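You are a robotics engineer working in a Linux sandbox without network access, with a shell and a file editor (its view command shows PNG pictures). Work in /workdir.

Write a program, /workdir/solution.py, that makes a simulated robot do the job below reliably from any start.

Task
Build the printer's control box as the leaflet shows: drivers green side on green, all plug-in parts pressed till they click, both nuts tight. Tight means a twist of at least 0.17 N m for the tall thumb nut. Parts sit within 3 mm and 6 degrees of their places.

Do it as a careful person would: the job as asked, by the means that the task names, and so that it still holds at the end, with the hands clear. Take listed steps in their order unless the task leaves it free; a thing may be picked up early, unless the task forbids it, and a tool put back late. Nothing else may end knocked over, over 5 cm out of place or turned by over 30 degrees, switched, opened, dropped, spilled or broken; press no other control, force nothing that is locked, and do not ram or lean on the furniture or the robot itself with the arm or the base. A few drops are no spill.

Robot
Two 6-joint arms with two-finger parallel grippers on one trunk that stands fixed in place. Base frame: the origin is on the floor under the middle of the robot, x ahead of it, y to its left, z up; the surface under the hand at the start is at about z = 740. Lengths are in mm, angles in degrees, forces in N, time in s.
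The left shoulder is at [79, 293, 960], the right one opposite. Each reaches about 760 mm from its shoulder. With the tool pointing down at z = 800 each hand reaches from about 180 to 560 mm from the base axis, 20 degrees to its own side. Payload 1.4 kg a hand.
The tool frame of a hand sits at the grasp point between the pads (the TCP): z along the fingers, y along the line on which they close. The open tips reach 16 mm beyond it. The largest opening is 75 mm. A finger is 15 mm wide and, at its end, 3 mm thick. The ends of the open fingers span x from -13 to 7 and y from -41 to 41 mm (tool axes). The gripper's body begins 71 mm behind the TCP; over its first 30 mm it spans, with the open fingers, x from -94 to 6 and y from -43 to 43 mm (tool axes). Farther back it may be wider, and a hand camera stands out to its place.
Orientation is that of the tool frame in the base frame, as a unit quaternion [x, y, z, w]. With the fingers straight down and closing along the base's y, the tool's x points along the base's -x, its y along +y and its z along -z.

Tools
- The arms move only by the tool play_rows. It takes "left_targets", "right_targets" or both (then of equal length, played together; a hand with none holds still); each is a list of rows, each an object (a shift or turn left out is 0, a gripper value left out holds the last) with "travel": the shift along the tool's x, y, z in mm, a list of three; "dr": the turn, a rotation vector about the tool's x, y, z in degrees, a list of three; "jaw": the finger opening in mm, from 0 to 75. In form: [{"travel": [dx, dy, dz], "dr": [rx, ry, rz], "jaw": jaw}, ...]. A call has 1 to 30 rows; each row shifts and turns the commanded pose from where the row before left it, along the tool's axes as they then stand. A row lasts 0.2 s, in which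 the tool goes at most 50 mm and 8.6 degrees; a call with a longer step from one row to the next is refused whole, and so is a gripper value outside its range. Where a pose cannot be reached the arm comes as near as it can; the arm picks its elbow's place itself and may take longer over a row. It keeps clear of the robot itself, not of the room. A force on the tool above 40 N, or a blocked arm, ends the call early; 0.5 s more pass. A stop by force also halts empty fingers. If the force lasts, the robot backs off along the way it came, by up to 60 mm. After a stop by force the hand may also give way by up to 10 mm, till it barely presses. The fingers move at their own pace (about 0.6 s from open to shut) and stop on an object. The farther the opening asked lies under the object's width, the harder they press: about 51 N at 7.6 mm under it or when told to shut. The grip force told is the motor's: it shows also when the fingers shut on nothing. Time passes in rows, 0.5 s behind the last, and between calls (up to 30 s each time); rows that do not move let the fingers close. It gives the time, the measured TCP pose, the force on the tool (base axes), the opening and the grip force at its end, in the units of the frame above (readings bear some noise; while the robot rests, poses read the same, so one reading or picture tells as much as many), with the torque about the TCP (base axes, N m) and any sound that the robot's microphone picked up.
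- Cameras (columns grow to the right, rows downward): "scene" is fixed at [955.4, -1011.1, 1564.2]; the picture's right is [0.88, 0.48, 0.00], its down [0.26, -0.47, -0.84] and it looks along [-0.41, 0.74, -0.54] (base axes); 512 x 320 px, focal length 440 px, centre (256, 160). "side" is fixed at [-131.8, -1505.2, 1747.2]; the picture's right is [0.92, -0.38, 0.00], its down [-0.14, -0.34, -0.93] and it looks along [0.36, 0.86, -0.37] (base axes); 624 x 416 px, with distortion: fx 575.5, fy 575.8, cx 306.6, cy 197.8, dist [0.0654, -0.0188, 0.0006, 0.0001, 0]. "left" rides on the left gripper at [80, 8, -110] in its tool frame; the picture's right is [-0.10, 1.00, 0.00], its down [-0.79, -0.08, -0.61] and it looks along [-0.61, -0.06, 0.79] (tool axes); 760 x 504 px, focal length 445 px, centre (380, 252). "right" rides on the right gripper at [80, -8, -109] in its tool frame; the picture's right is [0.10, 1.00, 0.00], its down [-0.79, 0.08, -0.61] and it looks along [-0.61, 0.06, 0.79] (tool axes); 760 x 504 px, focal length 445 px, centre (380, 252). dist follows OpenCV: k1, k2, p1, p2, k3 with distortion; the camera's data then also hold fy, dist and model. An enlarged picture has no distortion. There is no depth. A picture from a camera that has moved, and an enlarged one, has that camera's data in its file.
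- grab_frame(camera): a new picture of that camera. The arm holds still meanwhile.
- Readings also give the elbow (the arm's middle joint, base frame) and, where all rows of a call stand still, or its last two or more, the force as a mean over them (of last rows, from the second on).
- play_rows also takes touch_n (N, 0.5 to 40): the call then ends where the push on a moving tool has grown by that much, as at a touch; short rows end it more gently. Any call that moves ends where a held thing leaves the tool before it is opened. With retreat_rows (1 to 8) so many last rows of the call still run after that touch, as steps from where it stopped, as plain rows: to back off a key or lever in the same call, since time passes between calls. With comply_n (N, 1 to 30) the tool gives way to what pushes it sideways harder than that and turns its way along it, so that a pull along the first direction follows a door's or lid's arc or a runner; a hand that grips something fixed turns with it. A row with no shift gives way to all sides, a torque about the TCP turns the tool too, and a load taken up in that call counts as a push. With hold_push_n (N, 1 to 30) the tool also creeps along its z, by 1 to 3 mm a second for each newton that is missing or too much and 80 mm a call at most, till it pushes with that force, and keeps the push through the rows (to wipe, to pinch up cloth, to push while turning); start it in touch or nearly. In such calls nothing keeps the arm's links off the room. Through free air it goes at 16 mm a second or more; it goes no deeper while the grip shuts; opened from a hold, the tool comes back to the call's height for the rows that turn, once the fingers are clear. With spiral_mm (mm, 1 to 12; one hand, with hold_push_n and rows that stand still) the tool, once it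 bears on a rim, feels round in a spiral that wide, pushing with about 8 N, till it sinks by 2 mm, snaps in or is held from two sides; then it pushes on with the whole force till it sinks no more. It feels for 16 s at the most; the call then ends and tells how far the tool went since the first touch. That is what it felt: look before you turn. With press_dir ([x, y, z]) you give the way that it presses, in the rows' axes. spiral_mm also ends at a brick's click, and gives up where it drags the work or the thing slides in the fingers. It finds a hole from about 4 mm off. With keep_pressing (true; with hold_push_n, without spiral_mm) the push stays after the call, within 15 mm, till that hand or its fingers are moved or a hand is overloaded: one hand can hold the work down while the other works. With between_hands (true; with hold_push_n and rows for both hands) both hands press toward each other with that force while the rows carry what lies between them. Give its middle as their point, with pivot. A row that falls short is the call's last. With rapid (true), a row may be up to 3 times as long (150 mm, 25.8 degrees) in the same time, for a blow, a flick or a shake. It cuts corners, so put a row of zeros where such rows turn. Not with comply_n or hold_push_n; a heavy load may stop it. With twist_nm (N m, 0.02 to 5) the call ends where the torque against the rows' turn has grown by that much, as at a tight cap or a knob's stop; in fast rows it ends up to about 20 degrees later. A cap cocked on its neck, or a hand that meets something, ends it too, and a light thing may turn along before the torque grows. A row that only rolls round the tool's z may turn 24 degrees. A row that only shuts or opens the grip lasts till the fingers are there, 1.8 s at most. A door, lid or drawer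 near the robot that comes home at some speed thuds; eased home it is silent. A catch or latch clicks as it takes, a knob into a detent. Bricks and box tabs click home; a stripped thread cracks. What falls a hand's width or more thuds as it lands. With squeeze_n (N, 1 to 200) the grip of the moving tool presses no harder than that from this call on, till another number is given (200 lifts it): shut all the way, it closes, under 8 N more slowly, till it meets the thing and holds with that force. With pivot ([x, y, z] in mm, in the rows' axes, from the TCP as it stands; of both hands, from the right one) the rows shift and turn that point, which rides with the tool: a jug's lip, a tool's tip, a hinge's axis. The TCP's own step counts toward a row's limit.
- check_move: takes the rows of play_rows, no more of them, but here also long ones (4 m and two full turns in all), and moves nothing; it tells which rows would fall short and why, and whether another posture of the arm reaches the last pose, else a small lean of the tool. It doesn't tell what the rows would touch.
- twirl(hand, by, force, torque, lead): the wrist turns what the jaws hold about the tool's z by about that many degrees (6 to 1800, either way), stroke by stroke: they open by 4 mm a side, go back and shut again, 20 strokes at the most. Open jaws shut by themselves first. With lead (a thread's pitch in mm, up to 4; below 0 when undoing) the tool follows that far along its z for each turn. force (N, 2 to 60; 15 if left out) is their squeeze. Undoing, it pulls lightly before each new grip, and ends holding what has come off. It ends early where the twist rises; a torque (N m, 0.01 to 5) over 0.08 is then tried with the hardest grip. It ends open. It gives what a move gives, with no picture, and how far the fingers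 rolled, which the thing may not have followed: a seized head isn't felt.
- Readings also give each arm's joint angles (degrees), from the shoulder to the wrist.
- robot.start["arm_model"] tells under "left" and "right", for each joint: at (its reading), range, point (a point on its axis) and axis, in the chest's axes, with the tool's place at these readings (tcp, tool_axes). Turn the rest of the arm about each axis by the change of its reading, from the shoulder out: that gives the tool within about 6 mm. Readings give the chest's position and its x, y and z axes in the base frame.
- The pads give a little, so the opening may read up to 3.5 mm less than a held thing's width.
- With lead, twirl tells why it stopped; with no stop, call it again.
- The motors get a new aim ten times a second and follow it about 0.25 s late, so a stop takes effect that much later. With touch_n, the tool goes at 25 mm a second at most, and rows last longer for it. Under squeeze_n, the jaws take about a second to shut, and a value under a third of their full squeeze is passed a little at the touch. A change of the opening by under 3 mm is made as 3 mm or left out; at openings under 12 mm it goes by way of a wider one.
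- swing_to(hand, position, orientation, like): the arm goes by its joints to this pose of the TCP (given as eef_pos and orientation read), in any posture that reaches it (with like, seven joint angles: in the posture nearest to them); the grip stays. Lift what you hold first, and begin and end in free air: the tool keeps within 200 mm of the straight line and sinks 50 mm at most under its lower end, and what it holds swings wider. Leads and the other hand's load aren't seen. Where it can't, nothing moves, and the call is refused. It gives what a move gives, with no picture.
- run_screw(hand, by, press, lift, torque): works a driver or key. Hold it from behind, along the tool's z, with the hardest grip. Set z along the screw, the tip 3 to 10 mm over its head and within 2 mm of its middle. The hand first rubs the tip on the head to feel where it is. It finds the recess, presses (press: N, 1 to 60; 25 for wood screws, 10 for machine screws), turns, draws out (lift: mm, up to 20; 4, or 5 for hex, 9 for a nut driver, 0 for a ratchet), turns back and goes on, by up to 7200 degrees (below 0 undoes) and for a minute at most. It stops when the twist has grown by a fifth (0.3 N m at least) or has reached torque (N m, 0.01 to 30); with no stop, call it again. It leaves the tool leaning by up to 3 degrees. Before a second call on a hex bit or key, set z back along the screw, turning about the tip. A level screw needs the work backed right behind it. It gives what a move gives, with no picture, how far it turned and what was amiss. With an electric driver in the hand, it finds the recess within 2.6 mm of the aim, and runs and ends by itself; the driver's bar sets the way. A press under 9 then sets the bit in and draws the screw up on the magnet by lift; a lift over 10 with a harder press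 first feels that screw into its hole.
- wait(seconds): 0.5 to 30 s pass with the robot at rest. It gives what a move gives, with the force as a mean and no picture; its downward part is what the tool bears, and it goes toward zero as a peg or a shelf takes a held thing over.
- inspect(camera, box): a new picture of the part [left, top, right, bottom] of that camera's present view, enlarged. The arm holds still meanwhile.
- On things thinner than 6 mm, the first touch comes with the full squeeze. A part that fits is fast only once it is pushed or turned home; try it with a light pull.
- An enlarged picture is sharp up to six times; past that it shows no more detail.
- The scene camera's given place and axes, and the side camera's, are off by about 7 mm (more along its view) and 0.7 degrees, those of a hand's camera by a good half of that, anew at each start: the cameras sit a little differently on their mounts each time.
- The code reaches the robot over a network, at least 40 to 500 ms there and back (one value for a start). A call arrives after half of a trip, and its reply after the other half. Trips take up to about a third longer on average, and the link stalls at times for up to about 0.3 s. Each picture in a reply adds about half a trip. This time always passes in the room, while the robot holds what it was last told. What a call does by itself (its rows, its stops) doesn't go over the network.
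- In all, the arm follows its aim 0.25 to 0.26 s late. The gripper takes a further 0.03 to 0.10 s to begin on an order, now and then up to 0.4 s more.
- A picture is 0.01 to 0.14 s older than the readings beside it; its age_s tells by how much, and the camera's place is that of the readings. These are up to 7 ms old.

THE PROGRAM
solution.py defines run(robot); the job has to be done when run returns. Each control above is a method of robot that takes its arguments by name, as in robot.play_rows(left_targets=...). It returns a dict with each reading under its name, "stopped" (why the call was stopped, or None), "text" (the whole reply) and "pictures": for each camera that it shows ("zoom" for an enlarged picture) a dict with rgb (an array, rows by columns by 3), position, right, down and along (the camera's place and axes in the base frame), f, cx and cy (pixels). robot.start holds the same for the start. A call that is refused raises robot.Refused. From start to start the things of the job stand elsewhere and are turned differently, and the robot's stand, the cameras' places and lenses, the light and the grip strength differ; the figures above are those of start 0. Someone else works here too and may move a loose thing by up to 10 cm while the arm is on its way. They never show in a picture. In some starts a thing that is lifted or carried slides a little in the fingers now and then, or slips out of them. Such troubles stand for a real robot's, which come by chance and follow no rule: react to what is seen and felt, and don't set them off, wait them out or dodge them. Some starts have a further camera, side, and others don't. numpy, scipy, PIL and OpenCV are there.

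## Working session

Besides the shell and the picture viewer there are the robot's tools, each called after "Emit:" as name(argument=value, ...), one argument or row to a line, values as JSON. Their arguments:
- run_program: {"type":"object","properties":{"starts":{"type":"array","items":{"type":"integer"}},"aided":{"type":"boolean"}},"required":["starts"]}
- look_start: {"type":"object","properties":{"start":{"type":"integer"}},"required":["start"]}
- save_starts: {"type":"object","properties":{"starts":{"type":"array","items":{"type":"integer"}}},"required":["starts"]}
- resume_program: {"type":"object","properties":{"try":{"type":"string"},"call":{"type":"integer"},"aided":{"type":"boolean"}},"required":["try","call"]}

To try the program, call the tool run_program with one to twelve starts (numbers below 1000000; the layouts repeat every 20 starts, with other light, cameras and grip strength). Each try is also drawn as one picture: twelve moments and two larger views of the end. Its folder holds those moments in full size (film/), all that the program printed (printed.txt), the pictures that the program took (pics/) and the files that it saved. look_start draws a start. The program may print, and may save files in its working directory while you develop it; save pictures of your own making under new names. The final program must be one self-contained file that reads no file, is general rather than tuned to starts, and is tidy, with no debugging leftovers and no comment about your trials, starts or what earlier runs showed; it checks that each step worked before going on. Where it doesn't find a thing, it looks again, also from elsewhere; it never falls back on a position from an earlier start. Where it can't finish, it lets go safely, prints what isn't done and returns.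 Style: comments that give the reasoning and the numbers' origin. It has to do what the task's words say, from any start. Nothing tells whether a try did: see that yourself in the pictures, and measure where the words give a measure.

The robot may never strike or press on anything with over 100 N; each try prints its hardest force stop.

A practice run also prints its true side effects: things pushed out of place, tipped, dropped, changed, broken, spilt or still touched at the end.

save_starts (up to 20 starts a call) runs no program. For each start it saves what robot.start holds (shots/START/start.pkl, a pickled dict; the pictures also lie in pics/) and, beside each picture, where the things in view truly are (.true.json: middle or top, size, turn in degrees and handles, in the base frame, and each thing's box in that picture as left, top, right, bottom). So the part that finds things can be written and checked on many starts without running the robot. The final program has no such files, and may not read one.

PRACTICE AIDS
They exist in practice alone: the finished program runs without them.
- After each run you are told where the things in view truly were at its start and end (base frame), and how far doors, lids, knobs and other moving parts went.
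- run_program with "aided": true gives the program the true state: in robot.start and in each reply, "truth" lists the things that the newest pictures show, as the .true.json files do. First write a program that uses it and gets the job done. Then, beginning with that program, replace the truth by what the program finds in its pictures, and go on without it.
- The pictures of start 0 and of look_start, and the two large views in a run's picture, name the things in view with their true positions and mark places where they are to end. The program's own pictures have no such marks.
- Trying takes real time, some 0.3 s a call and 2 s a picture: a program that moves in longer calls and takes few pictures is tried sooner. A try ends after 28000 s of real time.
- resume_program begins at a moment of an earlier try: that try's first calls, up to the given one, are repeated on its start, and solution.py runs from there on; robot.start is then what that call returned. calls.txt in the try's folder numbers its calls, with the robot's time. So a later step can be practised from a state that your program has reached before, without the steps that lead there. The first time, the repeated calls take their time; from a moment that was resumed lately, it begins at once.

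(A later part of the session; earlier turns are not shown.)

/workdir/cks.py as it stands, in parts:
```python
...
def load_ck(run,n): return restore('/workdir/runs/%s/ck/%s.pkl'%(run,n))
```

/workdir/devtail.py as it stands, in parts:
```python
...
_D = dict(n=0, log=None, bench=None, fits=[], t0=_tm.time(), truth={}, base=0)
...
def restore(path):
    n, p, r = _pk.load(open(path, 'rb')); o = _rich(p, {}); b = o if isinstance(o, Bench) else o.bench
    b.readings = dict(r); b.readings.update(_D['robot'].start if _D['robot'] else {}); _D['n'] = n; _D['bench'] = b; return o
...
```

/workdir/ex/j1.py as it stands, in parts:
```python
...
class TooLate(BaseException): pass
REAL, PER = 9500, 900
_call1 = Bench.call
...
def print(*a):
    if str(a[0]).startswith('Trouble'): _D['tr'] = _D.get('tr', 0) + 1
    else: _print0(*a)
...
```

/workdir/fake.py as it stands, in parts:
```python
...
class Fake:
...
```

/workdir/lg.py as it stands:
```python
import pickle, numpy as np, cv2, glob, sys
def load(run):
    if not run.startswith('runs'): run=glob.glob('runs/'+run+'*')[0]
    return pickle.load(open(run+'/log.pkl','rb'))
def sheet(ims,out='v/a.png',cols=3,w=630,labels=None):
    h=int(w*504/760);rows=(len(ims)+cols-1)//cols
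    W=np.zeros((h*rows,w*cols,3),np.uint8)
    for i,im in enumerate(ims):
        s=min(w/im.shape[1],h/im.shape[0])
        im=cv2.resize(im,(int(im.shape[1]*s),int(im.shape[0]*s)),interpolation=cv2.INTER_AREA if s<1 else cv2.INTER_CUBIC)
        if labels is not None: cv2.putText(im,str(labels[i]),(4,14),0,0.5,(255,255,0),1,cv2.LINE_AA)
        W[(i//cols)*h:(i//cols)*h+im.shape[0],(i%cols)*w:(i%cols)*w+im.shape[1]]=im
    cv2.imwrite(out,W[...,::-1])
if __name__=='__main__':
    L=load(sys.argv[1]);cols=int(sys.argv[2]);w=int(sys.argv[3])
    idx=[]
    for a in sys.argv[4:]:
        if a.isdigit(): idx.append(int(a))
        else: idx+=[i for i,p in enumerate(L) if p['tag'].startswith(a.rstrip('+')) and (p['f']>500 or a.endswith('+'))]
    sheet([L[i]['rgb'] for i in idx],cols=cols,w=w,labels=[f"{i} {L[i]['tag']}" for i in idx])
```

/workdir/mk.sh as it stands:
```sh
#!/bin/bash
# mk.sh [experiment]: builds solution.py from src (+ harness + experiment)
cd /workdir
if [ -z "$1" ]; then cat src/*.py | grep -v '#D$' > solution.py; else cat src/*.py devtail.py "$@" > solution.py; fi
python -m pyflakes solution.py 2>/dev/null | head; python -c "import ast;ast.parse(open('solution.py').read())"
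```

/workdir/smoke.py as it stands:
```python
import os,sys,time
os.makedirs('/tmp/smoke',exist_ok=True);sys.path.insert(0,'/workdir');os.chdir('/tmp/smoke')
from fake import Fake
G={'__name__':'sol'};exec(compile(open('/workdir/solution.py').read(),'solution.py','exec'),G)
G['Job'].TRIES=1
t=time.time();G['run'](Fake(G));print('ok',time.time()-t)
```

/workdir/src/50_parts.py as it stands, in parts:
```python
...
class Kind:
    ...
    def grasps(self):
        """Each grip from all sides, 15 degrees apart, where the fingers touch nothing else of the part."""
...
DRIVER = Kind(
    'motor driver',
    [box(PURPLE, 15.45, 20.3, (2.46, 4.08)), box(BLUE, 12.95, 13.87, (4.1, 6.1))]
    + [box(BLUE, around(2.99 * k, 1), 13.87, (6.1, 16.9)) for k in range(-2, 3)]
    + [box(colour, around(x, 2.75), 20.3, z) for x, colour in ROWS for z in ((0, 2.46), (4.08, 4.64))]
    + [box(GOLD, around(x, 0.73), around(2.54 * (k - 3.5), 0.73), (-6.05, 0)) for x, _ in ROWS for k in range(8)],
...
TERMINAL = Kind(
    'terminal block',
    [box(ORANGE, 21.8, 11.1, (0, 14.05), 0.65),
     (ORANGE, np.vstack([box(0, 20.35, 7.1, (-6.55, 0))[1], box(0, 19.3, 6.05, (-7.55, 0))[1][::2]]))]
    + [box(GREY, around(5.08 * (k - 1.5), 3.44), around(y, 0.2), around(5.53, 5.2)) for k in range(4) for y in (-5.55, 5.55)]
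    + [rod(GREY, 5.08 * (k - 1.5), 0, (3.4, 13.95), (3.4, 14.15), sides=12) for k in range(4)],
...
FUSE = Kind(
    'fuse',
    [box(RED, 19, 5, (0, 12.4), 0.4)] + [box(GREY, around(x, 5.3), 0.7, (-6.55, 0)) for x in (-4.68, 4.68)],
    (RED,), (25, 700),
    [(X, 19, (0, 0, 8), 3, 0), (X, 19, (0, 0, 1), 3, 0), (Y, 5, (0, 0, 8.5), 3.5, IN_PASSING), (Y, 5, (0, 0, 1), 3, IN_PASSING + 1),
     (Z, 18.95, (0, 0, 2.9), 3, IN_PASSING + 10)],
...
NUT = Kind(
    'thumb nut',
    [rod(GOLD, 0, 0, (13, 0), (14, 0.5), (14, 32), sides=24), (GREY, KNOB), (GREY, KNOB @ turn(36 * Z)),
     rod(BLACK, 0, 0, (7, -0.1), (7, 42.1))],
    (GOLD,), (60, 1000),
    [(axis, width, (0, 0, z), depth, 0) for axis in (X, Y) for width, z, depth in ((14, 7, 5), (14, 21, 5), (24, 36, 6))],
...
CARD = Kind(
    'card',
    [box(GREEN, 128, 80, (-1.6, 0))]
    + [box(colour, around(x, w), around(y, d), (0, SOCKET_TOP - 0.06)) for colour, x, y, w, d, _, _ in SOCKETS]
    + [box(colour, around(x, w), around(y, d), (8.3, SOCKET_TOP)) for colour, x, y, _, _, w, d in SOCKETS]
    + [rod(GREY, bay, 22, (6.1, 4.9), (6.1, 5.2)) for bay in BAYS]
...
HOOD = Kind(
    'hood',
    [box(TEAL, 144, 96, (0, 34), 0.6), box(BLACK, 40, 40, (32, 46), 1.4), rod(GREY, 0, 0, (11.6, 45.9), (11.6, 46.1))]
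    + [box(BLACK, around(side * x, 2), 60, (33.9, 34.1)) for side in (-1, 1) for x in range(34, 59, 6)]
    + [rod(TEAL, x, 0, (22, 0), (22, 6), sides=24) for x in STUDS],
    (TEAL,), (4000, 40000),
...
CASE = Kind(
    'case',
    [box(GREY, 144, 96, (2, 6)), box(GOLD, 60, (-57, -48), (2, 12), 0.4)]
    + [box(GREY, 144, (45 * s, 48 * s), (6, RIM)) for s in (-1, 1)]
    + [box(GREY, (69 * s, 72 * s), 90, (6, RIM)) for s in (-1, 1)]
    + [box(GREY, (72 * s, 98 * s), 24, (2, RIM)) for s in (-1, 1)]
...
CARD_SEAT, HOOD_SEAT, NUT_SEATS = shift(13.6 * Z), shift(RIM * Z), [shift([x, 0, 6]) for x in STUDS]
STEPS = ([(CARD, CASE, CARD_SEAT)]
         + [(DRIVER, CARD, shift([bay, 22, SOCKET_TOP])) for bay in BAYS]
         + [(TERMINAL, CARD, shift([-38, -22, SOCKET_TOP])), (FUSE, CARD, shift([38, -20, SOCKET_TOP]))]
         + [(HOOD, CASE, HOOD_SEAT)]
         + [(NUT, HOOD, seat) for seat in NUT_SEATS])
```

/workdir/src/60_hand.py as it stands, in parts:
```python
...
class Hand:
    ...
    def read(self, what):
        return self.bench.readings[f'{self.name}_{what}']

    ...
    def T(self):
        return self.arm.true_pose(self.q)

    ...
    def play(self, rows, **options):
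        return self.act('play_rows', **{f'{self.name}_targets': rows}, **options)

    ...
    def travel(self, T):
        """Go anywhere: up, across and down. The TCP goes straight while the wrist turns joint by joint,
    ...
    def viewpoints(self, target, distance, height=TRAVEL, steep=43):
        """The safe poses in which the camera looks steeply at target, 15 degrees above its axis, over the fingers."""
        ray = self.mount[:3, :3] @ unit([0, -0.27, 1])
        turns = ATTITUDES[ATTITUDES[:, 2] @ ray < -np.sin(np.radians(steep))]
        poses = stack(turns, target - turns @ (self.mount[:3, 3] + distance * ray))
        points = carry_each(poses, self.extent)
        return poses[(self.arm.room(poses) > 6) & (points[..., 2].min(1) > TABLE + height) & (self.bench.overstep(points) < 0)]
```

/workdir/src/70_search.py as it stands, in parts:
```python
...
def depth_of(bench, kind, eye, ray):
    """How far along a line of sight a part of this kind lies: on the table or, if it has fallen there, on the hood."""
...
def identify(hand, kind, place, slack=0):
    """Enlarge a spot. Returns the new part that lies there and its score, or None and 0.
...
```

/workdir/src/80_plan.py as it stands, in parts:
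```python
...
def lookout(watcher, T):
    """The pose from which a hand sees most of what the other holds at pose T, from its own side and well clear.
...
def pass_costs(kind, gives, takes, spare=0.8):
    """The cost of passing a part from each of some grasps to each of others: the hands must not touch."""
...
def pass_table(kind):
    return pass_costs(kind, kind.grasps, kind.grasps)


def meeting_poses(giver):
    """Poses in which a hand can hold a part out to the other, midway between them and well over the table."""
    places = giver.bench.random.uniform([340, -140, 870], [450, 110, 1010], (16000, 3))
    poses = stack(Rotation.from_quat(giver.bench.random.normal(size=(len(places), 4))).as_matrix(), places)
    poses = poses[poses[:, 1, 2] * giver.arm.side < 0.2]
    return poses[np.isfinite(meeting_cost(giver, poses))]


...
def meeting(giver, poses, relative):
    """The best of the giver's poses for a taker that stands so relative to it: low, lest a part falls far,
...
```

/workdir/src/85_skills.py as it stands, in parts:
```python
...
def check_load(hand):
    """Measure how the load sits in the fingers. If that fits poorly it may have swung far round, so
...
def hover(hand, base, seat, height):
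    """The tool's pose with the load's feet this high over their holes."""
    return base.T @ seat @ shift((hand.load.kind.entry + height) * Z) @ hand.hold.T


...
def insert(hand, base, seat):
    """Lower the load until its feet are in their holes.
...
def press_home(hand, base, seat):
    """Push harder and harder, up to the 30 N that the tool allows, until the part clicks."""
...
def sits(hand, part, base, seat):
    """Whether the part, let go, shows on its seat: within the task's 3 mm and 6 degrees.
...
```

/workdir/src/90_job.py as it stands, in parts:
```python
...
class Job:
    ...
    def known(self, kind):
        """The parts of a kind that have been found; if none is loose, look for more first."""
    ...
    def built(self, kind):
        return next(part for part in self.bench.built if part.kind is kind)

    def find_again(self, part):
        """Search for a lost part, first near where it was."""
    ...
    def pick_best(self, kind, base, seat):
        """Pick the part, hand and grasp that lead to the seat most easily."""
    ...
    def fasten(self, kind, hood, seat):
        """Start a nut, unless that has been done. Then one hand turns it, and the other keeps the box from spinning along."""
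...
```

```bash
cd /workdir && cat src/90_job.py
```

```text
# ---------------------------------------------------------------------------
# The job
# ---------------------------------------------------------------------------

WANTED = {CASE: 1, CARD: 1, HOOD: 1, DRIVER: 4, TERMINAL: 1, FUSE: 1, NUT: 2}


class Job:
    TRIES = 24

    def __init__(self, robot):
        self.bench, self.done, self.staged = Bench(robot), 0, None

    def known(self, kind):
        """The parts of a kind that have been found; if none is loose, look for more first."""
        bench = self.bench
        if all(part in bench.built for part in bench.parts if part.kind is kind):
            survey(bench, {kind: sum(part.kind is kind for part in bench.parts) + 1})
        parts = [part for part in bench.parts if part.kind is kind and part not in bench.built]
        if not parts:
            raise Trouble(f'no {kind.name} is to be found')
        return parts

    def built(self, kind):
        return next(part for part in self.bench.built if part.kind is kind)

    def find_again(self, part):
        """Search for a lost part, first near where it was."""
        bench = self.bench
        if part in bench.built:
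            part.lost, part = False, bench.top
            part.lost = True
        count = sum(other.kind is part.kind and not other.lost for other in bench.parts)
        if survey(bench, {part.kind: count + 1}, near=part.middle):
            raise Trouble(f'the {part.kind.name} is not to be found again')
        found = bench.parts.pop()
        twin = min(part.kind.twins, key=lambda twin: gap(found.T @ twin, part.T)[1])
        if max(gap(found.T @ twin, part.T)) > 20:
            part.failed = []
        bench.move(part, found.T @ twin)
        part.lost, part.votes = False, found.votes

    def put_aside(self, hand):
        """Set the load down on the freest and smoothest ground that this hand reaches, and let go."""
        bench, part = self.bench, hand.load
        cells = (CELLS[:, 0] > 360) & (CELLS[:, 0] < max(bench.ground[:, 0].max() - 60, 380)) & (np.abs(CELLS[:, 1]) < 330)
        places = CELLS[cells]
        taken = np.vstack([carry(other.T, other.kind.bulk.points) for other in bench.parts if other is not part])
        free = np.minimum(norm(places[:, None, :2] - taken[:, :2], axis=2).min(1), part.kind.shape.radius + 60)
        free -= 25 * ramp(bench.roughness[cells], 0.1, 0.3) + bench.random.uniform(0, 4, len(free))
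        turns = ATTITUDES[tilt_of(ATTITUDES) < 25]
        poses = stack(np.tile(turns, (len(places), 1, 1)), np.repeat(places + 40 * Z, len(turns), axis=0))
        tipped = tilt_of(poses @ inv(hand.hold.T) @ flip(X)) * (not part.kind.small)
        T = poses[(reach_cost(hand, poses) + tilt_of(poses) / 5 + tipped - np.repeat(free, len(turns))).argmin()]
        hand.other.withdraw()
        hand.travel(shift((TABLE + 35 - carry(T, hand.extent)[:, 2].min()) * Z) @ T)
        push(hand, 3, rows=25)
        part.lost, part.failed = True, []
        release(hand)

    def recover(self):
        """After trouble, make sure of what the hands hold and of where the parts are."""
        for hand in self.bench.hands:
            if hand.load and hand.opening < 0.8:
                hand.load.lost, hand.load = True, None
            if hand.load:
                with contextlib.suppress(Trouble):
                    hand.other.withdraw()
                lift(hand)
                # After much trouble with one hold, it is best to begin afresh.
                with contextlib.suppress(Trouble):
                    if len(hand.load.failed) < 3:
                        check_load(hand)
                        continue
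                self.put_aside(hand)
        for part in [part for part in self.bench.parts if part.lost]:
            if part.lost:
                self.find_again(part)

    def attempt(self, step, *arguments):
        for tries in range(self.TRIES):
            try:
                if tries or any(part.lost for part in self.bench.parts):
                    self.recover()
                return step(*arguments)
            except Trouble as trouble:
                print(f'Trouble: {trouble}')
                L('TROUBLE', trouble)  #D
        raise Trouble(f'gave up after {self.TRIES} tries')

    def stage_case(self):
        """The hands can point straight down only near the robot. Pull the case there by an ear, if need be."""
        bench = self.bench
        bench.built = bench.built or self.known(CASE)
        case, steps = self.built(CASE), STEPS[self.done:]
        loads = [(self.known(kind)[0], seat) for kind, _, seat in steps if not kind.small]
        for moves in range(3):
            options = case_options(bench, case, loads, [seat for kind, _, seat in steps if kind is NUT])
            move, work, hand, i, goal = min(options, key=lambda option: option[0] * (1 + 2 * moves) + option[1])
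            L('stage', options[0][1], move, work, hand and hand.name, goal[:3, 3], heading(goal[:3, 0]))  #D
            if hand is None:
                break
            hand.other.withdraw()
            take(hand, case, CASE.grasps[i].at(pick_options(hand, case)[1][i]))
            start, held = case.T, inv(case.T) @ hand.T
            goal = shift((start - goal)[2, 3] * Z) @ goal
            n = int(max(gap(start, goal)[0] / 12, gap(start, goal)[1] / 4)) + 1
            way = [blend(start, goal, (k + 1) / n) for k in range(n)]
            try:
                hand.follow([T @ held for T in way], pace=20)
                hand.settle(goal @ held, 4, tries=1)
                hand.play([{}] * 5, comply_n=1)
            finally:
                # Whatever lay close to the way may have been pushed along.
                for part in bench.parts:
                    part.lost |= min(CASE.bulk.clearance(carry(inv(T), part.corners)).min() for T in way) < 15
                case.lost = True
                let_go(hand, 50)
            self.recover()
        self.staged = case.T

    def pick_best(self, kind, base, seat):
        """Pick the part, hand and grasp that lead to the seat most easily."""
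        bench, options = self.bench, []
        for part in self.known(kind):
            to_go = costs_to_go(bench, part, base.T @ seat)
            for hand in bench.hands:
                costs, poses = pick_options(hand, part)
                # At worst the part is laid down somewhere handier, and taken anew.
                costs += np.minimum(to_go[hand], 70)
                i = costs.argmin()
                options.append((costs[i], hand, part, kind.grasps[i].at(poses[i])))
        cost, hand, part, grasp = min(options, key=lambda option: option[0])
        if not np.isfinite(cost):
            part.lost = True
            raise Trouble(f'no way shows to take the {kind.name}')
        L('pick', kind.name, '%.1f' % cost, hand.name, part.middle, desc(grasp))  #D
        pick(hand, part, grasp)
        return hand

    def fetch(self, kind, base, seat):
        """Get a part into a hand, held so that it can be set in. Returns the hand, and the seat as the part fits it."""
        bench = self.bench
        hand = next((hand for hand in bench.hands if hand.load), None) or self.pick_best(kind, base, seat)
        part = hand.load
        for _ in range(5):
            costs, twins = finish_options(hand, part, [hand.hold], base.T @ seat)
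            onward = np.full(1, np.inf)
            if kind.small:
                onward = pass_costs(kind, [hand.hold], kind.grasps)[0] + costs_to_go(bench, part, base.T @ seat)[hand.other]
                onward += [10 * sum(map(grasp.likeness, part.failed)) for grasp in kind.grasps]
            L('holding', desc(hand.hold), 'finish %.1f onward %.1f' % (costs[0], onward.min()))  #D
            if costs[0] + 12 * sum(map(hand.hold.likeness, part.failed)) <= min(onward.min(), 45):
                return hand, seat @ twins[0]
            poses, options = meeting_poses(hand), [(np.inf, None, None)]
            for i in np.argsort(onward)[:min(16, np.isfinite(onward).sum())]:
                cost, T = meeting(hand, poses, inv(hand.hold.T) @ kind.grasps[i].T)
                options.append((onward[i] + cost, kind.grasps[i], T))
            cost, grasp, T = min(options, key=lambda option: option[0])
            if grasp is None:
                break
            L('pass %.1f' % cost, desc(grasp), T[:3, 3], T[:3, 2] * 100)  #D
            hand_over(hand, grasp, T)
            hand = hand.other
        self.put_aside(hand)
        raise Trouble(f'the {kind.name} could not be turned in the hands')

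    def set_in(self, kind, base, seat):
        """Fetch a part and set it on its seat. Returns the hand, the part and the seat as the part fits it."""
        hand, seat = self.fetch(kind, base, seat)
        checkpoint(self, 'holding ' + kind.name)  #D
        self.bench.heard = ''
        insert(hand, base, seat)
        checkpoint(self, 'inserted ' + kind.name)  #D
        return hand, hand.load, seat

    def lay(self, kind, base, seat):
        """Card and hood lie loosely on their pins."""
        hand, part, seat = self.set_in(kind, base, seat)
        release(hand)
        if not sits(hand, part, base, seat):
            part.lost = True
            raise Trouble(f'the {kind.name} does not sit in its place')
        self.bench.build_in(part, base.T @ seat)

    def plug(self, kind, base, seat):
        """The small parts click. Where a jolt or the picture leaves a doubt, press once more from above."""
        hand, part, seat = self.set_in(kind, base, seat)
        press_home(hand, base, seat)
        sure = release(hand) & sits(hand, part, base, seat)
        self.bench.build_in(part, base.T @ seat)
        if not sure:
            with contextlib.suppress(Trouble):
                bear_on(hand, pose(hand.T, carry(part.T, kind.bulk.corners[:, 2].max() * Z)) @ shift(-TIP * Z), 28)
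            with contextlib.suppress(Trouble):
                lift(hand)

    def fasten(self, kind, hood, seat):
        """Start a nut, unless that has been done. Then one hand turns it, and the other keeps the box from spinning along."""
        bench = self.bench
        nut = next((part for part in bench.parts if part.kind is kind and part.T[2, 2] > 0.95
                    and gap(part.T, hood.T @ seat @ shift(3 * Z))[0] < 12), None)
        if not nut:
            hand, nut, _ = self.set_in(kind, hood, seat)
            hand.follow(circling(hand.T, nut.T, FIRST_TURN)[1:], hold_push_n=3, press_dir=hand.downward)
            release(hand)
        if nut not in bench.built:
            bench.build_in(nut, hood.T @ seat @ shift(6 * Z))
            checkpoint(self, 'started')  #D
        cost, hand, grasp, stroke, holder = fastening_plan(bench, hood.T, seat)
        if not np.isfinite(cost):
            self.stage_case()
            raise Trouble('the hands do not reach the nut')
        L('tighten', cost, hand.name, stroke, tilt_of(grasp), holder[:3, 3], holder[:3, 2] * 100)  #D
        hand.withdraw()
        try:
            bear_on(hand.other, holder, 20, keep_pressing=True)
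            screw_down(hand, nut, hood, seat, grasp, stroke)
            nut.T = hood.T @ seat
        except Trouble:
            hood.lost = True
            raise
        finally:
            for each in (hand, hand.other):
                with contextlib.suppress(Trouble):
                    lift(each)
                    each.withdraw()

    def install(self, kind, base_kind, seat):
        """One step of the leaflet. Should the box have been moved, it may first have to be pulled back."""
        if not any(hand.load for hand in self.bench.hands) and max(gap(self.staged, self.built(CASE).T)) > 30:
            self.stage_case()
        (self.fasten if kind is NUT else self.plug if kind.small else self.lay)(kind, self.built(base_kind), seat)

    def prepare(self):
        self.attempt(calibrate_on_card, self.bench)
        self.attempt(survey, self.bench, WANTED)
        checkpoint(self, 'surveyed')  #D
        self.attempt(self.stage_case)
        checkpoint(self, 'staged')  #D

    def build(self):
        for step in STEPS[self.done:]:
            self.attempt(self.install, *step)
            self.done += 1
            checkpoint(self, 'done %d' % self.done)  #D

    def clear_hands(self):
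        for hand in self.bench.hands:
            with contextlib.suppress(Trouble):
                if hand.load:
                    self.put_aside(hand)
                hand.withdraw()


def run(robot):
    job = Job(robot)
    try:
        job.prepare()
        job.build()
        print('The control box is built.')
    except Trouble as trouble:
        print(f'Stopped: {trouble}. Not done: {", ".join(kind.name for kind, _, _ in STEPS[job.done:])}.')
    finally:
        job.clear_hands()
```

```bash
cd /workdir && export OMP_NUM_THREADS=1 && sed -i 's/REAL, PER = 9500, 900/REAL, PER = 11500, 900/' ex/j1.py && ./mk.sh ex/j1.py && time python smoke.py 2>&1 | tail -5; cat cks.py; cat fake.py | head -80; ls runs | tail -14; ls runs/028_start200/ck
```

```text
SKIP 0 Trouble('gave up after 1 tries')
cut
troubles 1 real 4 cpu 5
ok 4.00562858581543
from dev import *
exec(open('/workdir/devtail.py').read().replace("open('log.txt', 'w')","open('/tmp/log.txt','w')").replace("'fits.pkl'","'/tmp/fits.pkl'").replace("'fits","'/tmp/fits"))
_D['robot']=None;_D['k']=0
def load_ck(run,n): return restore('/workdir/runs/%s/ck/%s.pkl'%(run,n))
"""A kinematic stand-in with blank pictures, to catch plain bugs and to time the planning."""
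import pickle,numpy as np
class Fake:
    class Refused(Exception): pass
    def __init__(s,G,start=0):
        s.G=G;s.start=pickle.load(open(f'/workdir/shots/{start}/start.pkl','rb'));s.r={k:v for k,v in s.start.items() if k!='pictures'};s.r.update(text='',stopped=None)
    def play_rows(s,**k):
        G=s.G
        for h in('left','right'):
            T=G['pose'](G['Rotation'].from_quat(s.r[h+'_orientation']).as_matrix(),s.r[h+'_eef_pos'])
            rows=k.get(h+'_targets',[]);assert len(rows)<=30
            for r in rows:
                assert np.linalg.norm(r.get('travel',[0]))<=50 and np.linalg.norm(r.get('dr',[0]))<=8.6
                T=T@G['pose'](G['turn'](r.get('dr',[0,0,0])),r.get('travel',[0,0,0]));s.r['time_s']+=.2
                if 'jaw' in r:s.r[h+'_grip_width']=r['jaw']
            s.r[h+'_orientation']=G['Rotation'].from_matrix(T[:3,:3]).as_quat();s.r[h+'_eef_pos']=T[:3,3]
        return dict(s.r)
    def grab_frame(s,camera): return dict(s.r,pictures={camera:s.start['pictures'][camera]})
    def inspect(s,camera,box): return dict(s.r,pictures={'zoom':s.start['pictures'][camera]})
026_start15
026_start16
028_start200
028_start201
028_start202
028_start204
028_start207
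028_start210
028_start213
028_start214
028_start216
028_start217
028_start218
028_start219
101.pkl
1034.pkl
122.pkl
146.pkl
152.pkl
191.pkl
207.pkl
214.pkl
252.pkl
273.pkl
280.pkl
333.pkl
349.pkl
357.pkl
392.pkl
425.pkl
433.pkl
462.pkl
479.pkl
487.pkl
589.pkl
622.pkl
630.pkl
650.pkl
663.pkl
668.pkl
708.pkl
71.pkl
723.pkl
728.pkl
858.pkl
875.pkl
891.pkl
896.pkl
real	0m4.896s
user	0m4.594s
sys	0m0.220s
```

```bash
cd /workdir && export OMP_NUM_THREADS=1 && cat dev.py | head -20; grep checkpoint runs/028_start200/log.txt | awk '{print $1,$6,$7,$8}' | tr '\n' ';'
cat > /tmp/t1.py <<'E'
import sys; sys.path.insert(0,'/workdir')
exec(open('/workdir/cks.py').read())
import time
from fake import Fake
def prep(n):
    j=load_ck('028_start200',n); b=j.bench; b.lookouts=[]
    for p in b.parts: p.vouched=False
    f=Fake(globals(),0); f.r.update({k:v for k,v in b.readings.items()}); f.r.update(text='',stopped=None); b.robot=f
    return j,b
t=time.time()
print('terminal grasps',len(TERMINAL.grasps), np.isfinite(pass_table(TERMINAL)).sum(), time.time()-t)
j,b=prep(122)
for p in b.parts: print(p.kind.name,p.middle)
hood=[p for p in b.parts if p.kind is HOOD][0]
eye=hood.middle+[-100,20,300]
for tgt in (hood.middle+[0,30,10],hood.middle+[0,200,10]):
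    ray=(tgt-eye)/290; d=depth_of(b,NUT,eye,ray); print(eye+d*ray)
j,b=prep(708)
h=[h for h in b.hands if h.load][0]; print(h.load.kind.name)
for i in range(3):
    t=time.time();T=lookout(h.other,hover(h,b.built[0],HOOD_SEAT,0)); print((T@h.other.mount)[:3,3],time.time()-t)
E
python /tmp/t1.py
```

```text
import pickle, glob, time, sys, os
for _f in sorted(glob.glob('/workdir/src/[1-9]*.py')): exec(compile(open(_f).read(),_f,'exec'))
from lg import load, sheet
np.set_printoptions(precision=2,suppress=True,linewidth=170)
def camT(p): 
    u,s,vt=np.linalg.svd(np.c_[p['right'],p['down'],p['along']]);return pose(u@vt,p['position'])
def draw(p,items,im=None,col=(255,0,255),k=1):
    im=p['rgb'].copy() if im is None else im
    if k!=1 and im.shape[0]==p['rgb'].shape[0]: im=cv2.resize(im,None,fx=k,fy=k,interpolation=cv2.INTER_CUBIC)
    v=View(p,(1,1,1))
    for shape,T in items:
        o=Outline(shape,T,v,(),most=5000)
        for u in v.pixel(carry(T,o.points)): cv2.circle(im,(int((u[0]*k-.5)*16),int((u[1]*k-.5)*16)),14,col,-1,cv2.LINE_AA,4)
    return im
def pnp(p,obj,pix):
    K=np.array([[p['f'],0,p['cx']],[0,p['f'],p['cy']],[0,0,1]])
    ok,r,t=cv2.solvePnP(np.float64(obj),np.float64(pix),K,None,flags=cv2.SOLVEPNP_SQPNP)
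    r,t=cv2.solvePnPRefineLM(np.float64(obj),np.float64(pix),K,None,r,t)
    return pose(cv2.Rodrigues(r)[0],t.ravel())
def rectify(p,T,z,xr,yr,s):
71 surveyed  ;101 staged  ;122 holding card ;146 inserted card ;152 done 1 ;191 holding motor driver;207 inserted motor driver;214 done 2 ;252 holding motor driver;273 inserted motor driver;280 done 3 ;333 holding motor driver;349 inserted motor driver;357 done 4 ;392 holding motor driver;425 inserted motor driver;433 done 5 ;462 holding terminal block;479 inserted terminal block;487 done 6 ;589 holding fuse ;622 inserted fuse ;630 done 7 ;650 holding hood ;663 inserted hood ;668 done 8 ;708 holding thumb nut;723 inserted thumb nut;728 started  ;858 done 9 ;875 holding thumb nut;891 inserted thumb nut;896 started  ;1034 done 10 ;terminal grasps 240 2312 7.648308277130127
case [391.8  56.3 752.5]
fuse [ 356.1 -216.8  745.1]
motor driver [ 569.3 -283.9  745. ]
motor driver [ 446.1 -317.6  756.5]
terminal block [ 496.9 -206.9  768. ]
hood [494.2 378.8 763.4]
thumb nut [352.5 370.2 752.2]
thumb nut [503.5 181.8 748.5]
card [ 544.5 -186.5  848.7]
motor driver [ 445.4 -292.   754.6]
motor driver [ 400.9 -348.3  755.9]
[489.  408.3 788.5]
[500.9 590.9 753.9]
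thumb nut
[ 328.2  349.2 1072.2] 0.02359318733215332
[ 323.3  225.3 1156.2] 0.016826391220092773
[ 328.2  349.2 1072.2] 0.016631364822387695
```

```bash
cd /workdir && export OMP_NUM_THREADS=1 && cat > /tmp/t2.py <<'E'
import sys; sys.path.insert(0,'/workdir')
exec(open('/workdir/cks.py').read())
import time, traceback
from fake import Fake
def prep(n):
    j=load_ck('028_start200',n); b=j.bench; b.lookouts=[]
    for p in b.parts: p.vouched=False
    f=Fake(globals(),0); f.r.update({k:v for k,v in b.readings.items()}); f.r.update(text='',stopped=None); b.robot=f
    return j,b
def tr(name,fn):
    t=time.time()
    try: r=fn(); print(name,'->',r,'%.1fs'%(time.time()-t))
    except Trouble as e: print(name,'Trouble',e,'%.1fs'%(time.time()-t))
    except Exception: print(name,'CRASH'); traceback.print_exc()
j,b=prep(214); h=b.hands[0]
card=j.built(CARD); card.lost=True
h.travel(h.viewpoints(card.middle,330)[0])
tr('identify built card',lambda:identify(h,CARD,card.middle))
tr('find_again',lambda:j.find_again(card))
j,b=prep(214); h=b.hands[1]
d=j.known(DRIVER)[0]
h.travel(h.viewpoints(d.middle,250)[0])
tr('first_look',lambda:first_look(h,d,8))
tr('pick_best terminal',lambda:j.pick_best(TERMINAL,j.built(CARD),STEPS[5][2]))
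j,b=prep(589); h=[h for h in b.hands if h.load][0]
poses=meeting_poses(h)
i=np.argmin(pass_costs(FUSE,[h.hold],FUSE.grasps)[0])
tr('meeting',lambda:meeting(h,poses,inv(h.hold.T)@FUSE.grasps[i].T))
tr('check_load',lambda:check_load(h))
j,b=prep(622); h=[h for h in b.hands if h.load][0]; b.heard=''
tr('press_home',lambda:press_home(h,j.built(CARD),STEPS[6][2]))
j,b=prep(650); h=[h for h in b.hands if h.load][0]
tr('insert hood',lambda:insert(h,j.built(CASE),HOOD_SEAT))
j,b=prep(668); hd=j.built(HOOD); hd.lost=True
h=b.hands[0]; h.travel(h.viewpoints(hd.middle,330)[0])
tr('identify built hood',lambda:identify(h,HOOD,hd.middle))
# with a perfect camera
Hand.measure=lambda *a,**k:True
first_look=lambda *a:True
j,b=prep(622); h=[h for h in b.hands if h.load][0]
tr('sits',lambda:sits(h,h.load,j.built(CARD),STEPS[6][2]))
j,b=prep(728)
def shut(s,squeeze=200): s.play([{'jaw':23}])
Hand.shut=shut
tr('fasten',lambda:j.fasten(NUT,j.built(HOOD),NUT_SEATS[0]))
E
python /tmp/t2.py; grep -A6 -m2 stroke /tmp/log.txt | cut -c1-220
```

```text
identify built card CRASH
find_again Trouble the card is not to be found again 6.8s
first_look -> False 0.7s
pick_best terminal CRASH
meeting -> (np.float64(1.2324897673701716), array([[ -0.5,  -0.7,   0.5, 438. ],
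       [  0.1,   0.5,   0.9, -78.8],
       [ -0.9,   0.5,  -0.2, 944.2],
       [  0. ,   0. ,   0. ,   1. ]])) 0.0s
check_load Trouble the fuse does not show in the right hand 3.6s
press_home Trouble the fuse does not click 0.0s
insert hood CRASH
identify built hood CRASH
sits -> False 0.0s
fasten Trouble the hood is not where it was 3.8sTraceback (most recent call last):
  File "/tmp/t2.py", line 12, in tr
    try: r=fn(); print(name,'->',r,'%.1fs'%(time.time()-t))
           ~~^^
  File "/tmp/t2.py", line 18, in <lambda>
    tr('identify built card',lambda:identify(h,CARD,card.middle))
                                    ~~~~~~~~^^^^^^^^^^^^^^^^^^^^
  File "<string>", line 70, in identify
KeyError: 'F'
Traceback (most recent call last):
  File "/tmp/t2.py", line 12, in tr
    try: r=fn(); print(name,'->',r,'%.1fs'%(time.time()-t))
           ~~^^
  File "/tmp/t2.py", line 24, in <lambda>
    tr('pick_best terminal',lambda:j.pick_best(TERMINAL,j.built(CARD),STEPS[5][2]))
                                   ~~~~~~~~~~~^^^^^^^^^^^^^^^^^^^^^^^^^^^^^^^^^^^^
  File "/workdir/src/90_job.py", line 139, in pick_best
    L('pick', kind.name, '%.1f' % cost, hand.name, part.middle, desc(grasp))  #D
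                                                                ^^^^
NameError: name 'desc' is not defined
Traceback (most recent call last):
  File "/tmp/t2.py", line 12, in tr
    try: r=fn(); print(name,'->',r,'%.1fs'%(time.time()-t))
           ~~^^
  File "/tmp/t2.py", line 33, in <lambda>
    tr('insert hood',lambda:insert(h,j.built(CASE),HOOD_SEAT))
                            ~~~~~~^^^^^^^^^^^^^^^^^^^^^^^^^^^
  File "/workdir/src/85_skills.py", line 240, in insert
    watch(hand.other, hover(hand, base, seat, 0))
    ~~~~~^^^^^^^^^^^^^^^^^^^^^^^^^^^^^^^^^^^^^^^^
  File "/workdir/src/85_skills.py", line 176, in watch
    if watcher.measure(card, 14, (8, 3)):
       ~~~~~~~~~~~~~~~^^^^^^^^^^^^^^^^^^
  File "<string>", line 65, in _meas
KeyError: 'F'
Traceback (most recent call last):
  File "/tmp/t2.py", line 12, in tr
    try: r=fn(); print(name,'->',r,'%.1fs'%(time.time()-t))
           ~~^^
  File "/tmp/t2.py", line 36, in <lambda>
    tr('identify built hood',lambda:identify(h,HOOD,hd.middle))
                                    ~~~~~~~~^^^^^^^^^^^^^^^^^^
  File "<string>", line 70, in identify
KeyError: 'F'
```

```bash
cd /workdir && export OMP_NUM_THREADS=1 && cat > one.py <<'E'
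import glob
for _f in sorted(glob.glob('/workdir/src/[1-9]*.py')): exec(compile(open(_f).read(),_f,'exec'))
exec(compile(open('/workdir/devtail.py').read().replace("open('log.txt', 'w')","open('/tmp/log.txt','w')").replace("'fits.pkl'","'/tmp/fits.pkl'").replace("'fits","'/tmp/fits").replace("'ck","'/tmp/ck"),'devtail','exec'))
_D['robot']=None;_D['k']=0
def load_ck(run,n): return restore('/workdir/runs/%s/ck/%s.pkl'%(run,n))
E
sed -i 's#/workdir/cks.py#/workdir/one.py#' /tmp/t2.py; python /tmp/t2.py; grep -A8 -m1 stroke /tmp/log.txt | cut -c1-220
```

```text
identify built card -> (None, 0) 3.4s
find_again Trouble the card is not to be found again 7.1s
first_look -> False 0.7s
pick_best terminal Trouble the terminal block is not where it was 8.9s
meeting -> (np.float64(1.2324897673701716), array([[ -0.5,  -0.7,   0.5, 438. ],
       [  0.1,   0.5,   0.9, -78.8],
       [ -0.9,   0.5,  -0.2, 944.2],
       [  0. ,   0. ,   0. ,   1. ]])) 0.0s
check_load Trouble the fuse does not show in the right hand 3.8s
press_home Trouble the fuse does not click 0.0s
insert hood Trouble the box is not where it was 5.2s
identify built hood -> (None, 0) 2.5s
sits -> False 0.0s
fasten Trouble the nut does not come tight 0.6s
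 742   1312 stroke False False 140 w 23 at [-0.6  0.8 50. ] F [-0.3 -0.2 -0.3] Tq [-1.  0.  4.]  
 743   1312    .  r 1 d [0 0 0] [40.0]  at [345.8 -17.2 810.2] F [-0.3 -0.2 -0.3] w 40.0  
 744   1317    .  r 22 d [  2.6  -1.3 -12.6]   at [346.5 -19.2 822.6] F [-0.3 -0.2 -0.3] w 40.0  
 745   1317    .  r 2 d [ 0.7  0.3 14. ]   at [346.5 -19.2 808.6] F [-0.3 -0.2 -0.3] w 40.0  
 746   1317    .  r 1 d [0 0 0] [23]  at [346.5 -19.2 808.6] F [-0.3 -0.2 -0.3] w 23  
 747   1321    .  r 20 d [-2.5  1.7 -1.4]  {'twist_nm': 0.1} at [345.8 -17.2 810.2] F [-0.3 -0.2 -0.3] w 23  
 747   1321 stroke False False 140 w 23 at [-0.6  0.8 50. ] F [-0.3 -0.2 -0.3] Tq [-1.  0.  4.]  
 748   1321    .  r 1 d [0 0 0] [40.0]  at [345.8 -17.2 810.2] F [-0.3 -0.2 -0.3] w 40.0  
 749   1326    .  r 22 d [  2.6  -1.3 -12.6]   at [346.5 -19.2 822.6] F [-0.3 -0.2 -0.3] w 40.0  
```

```bash
cd /workdir && ./mk.sh ex/j1.py && cp -r src bak_ctx12a && df -h /workdir | tail -1
```

```text
/dev/vda        252G  2.9G   79G   4% /
```

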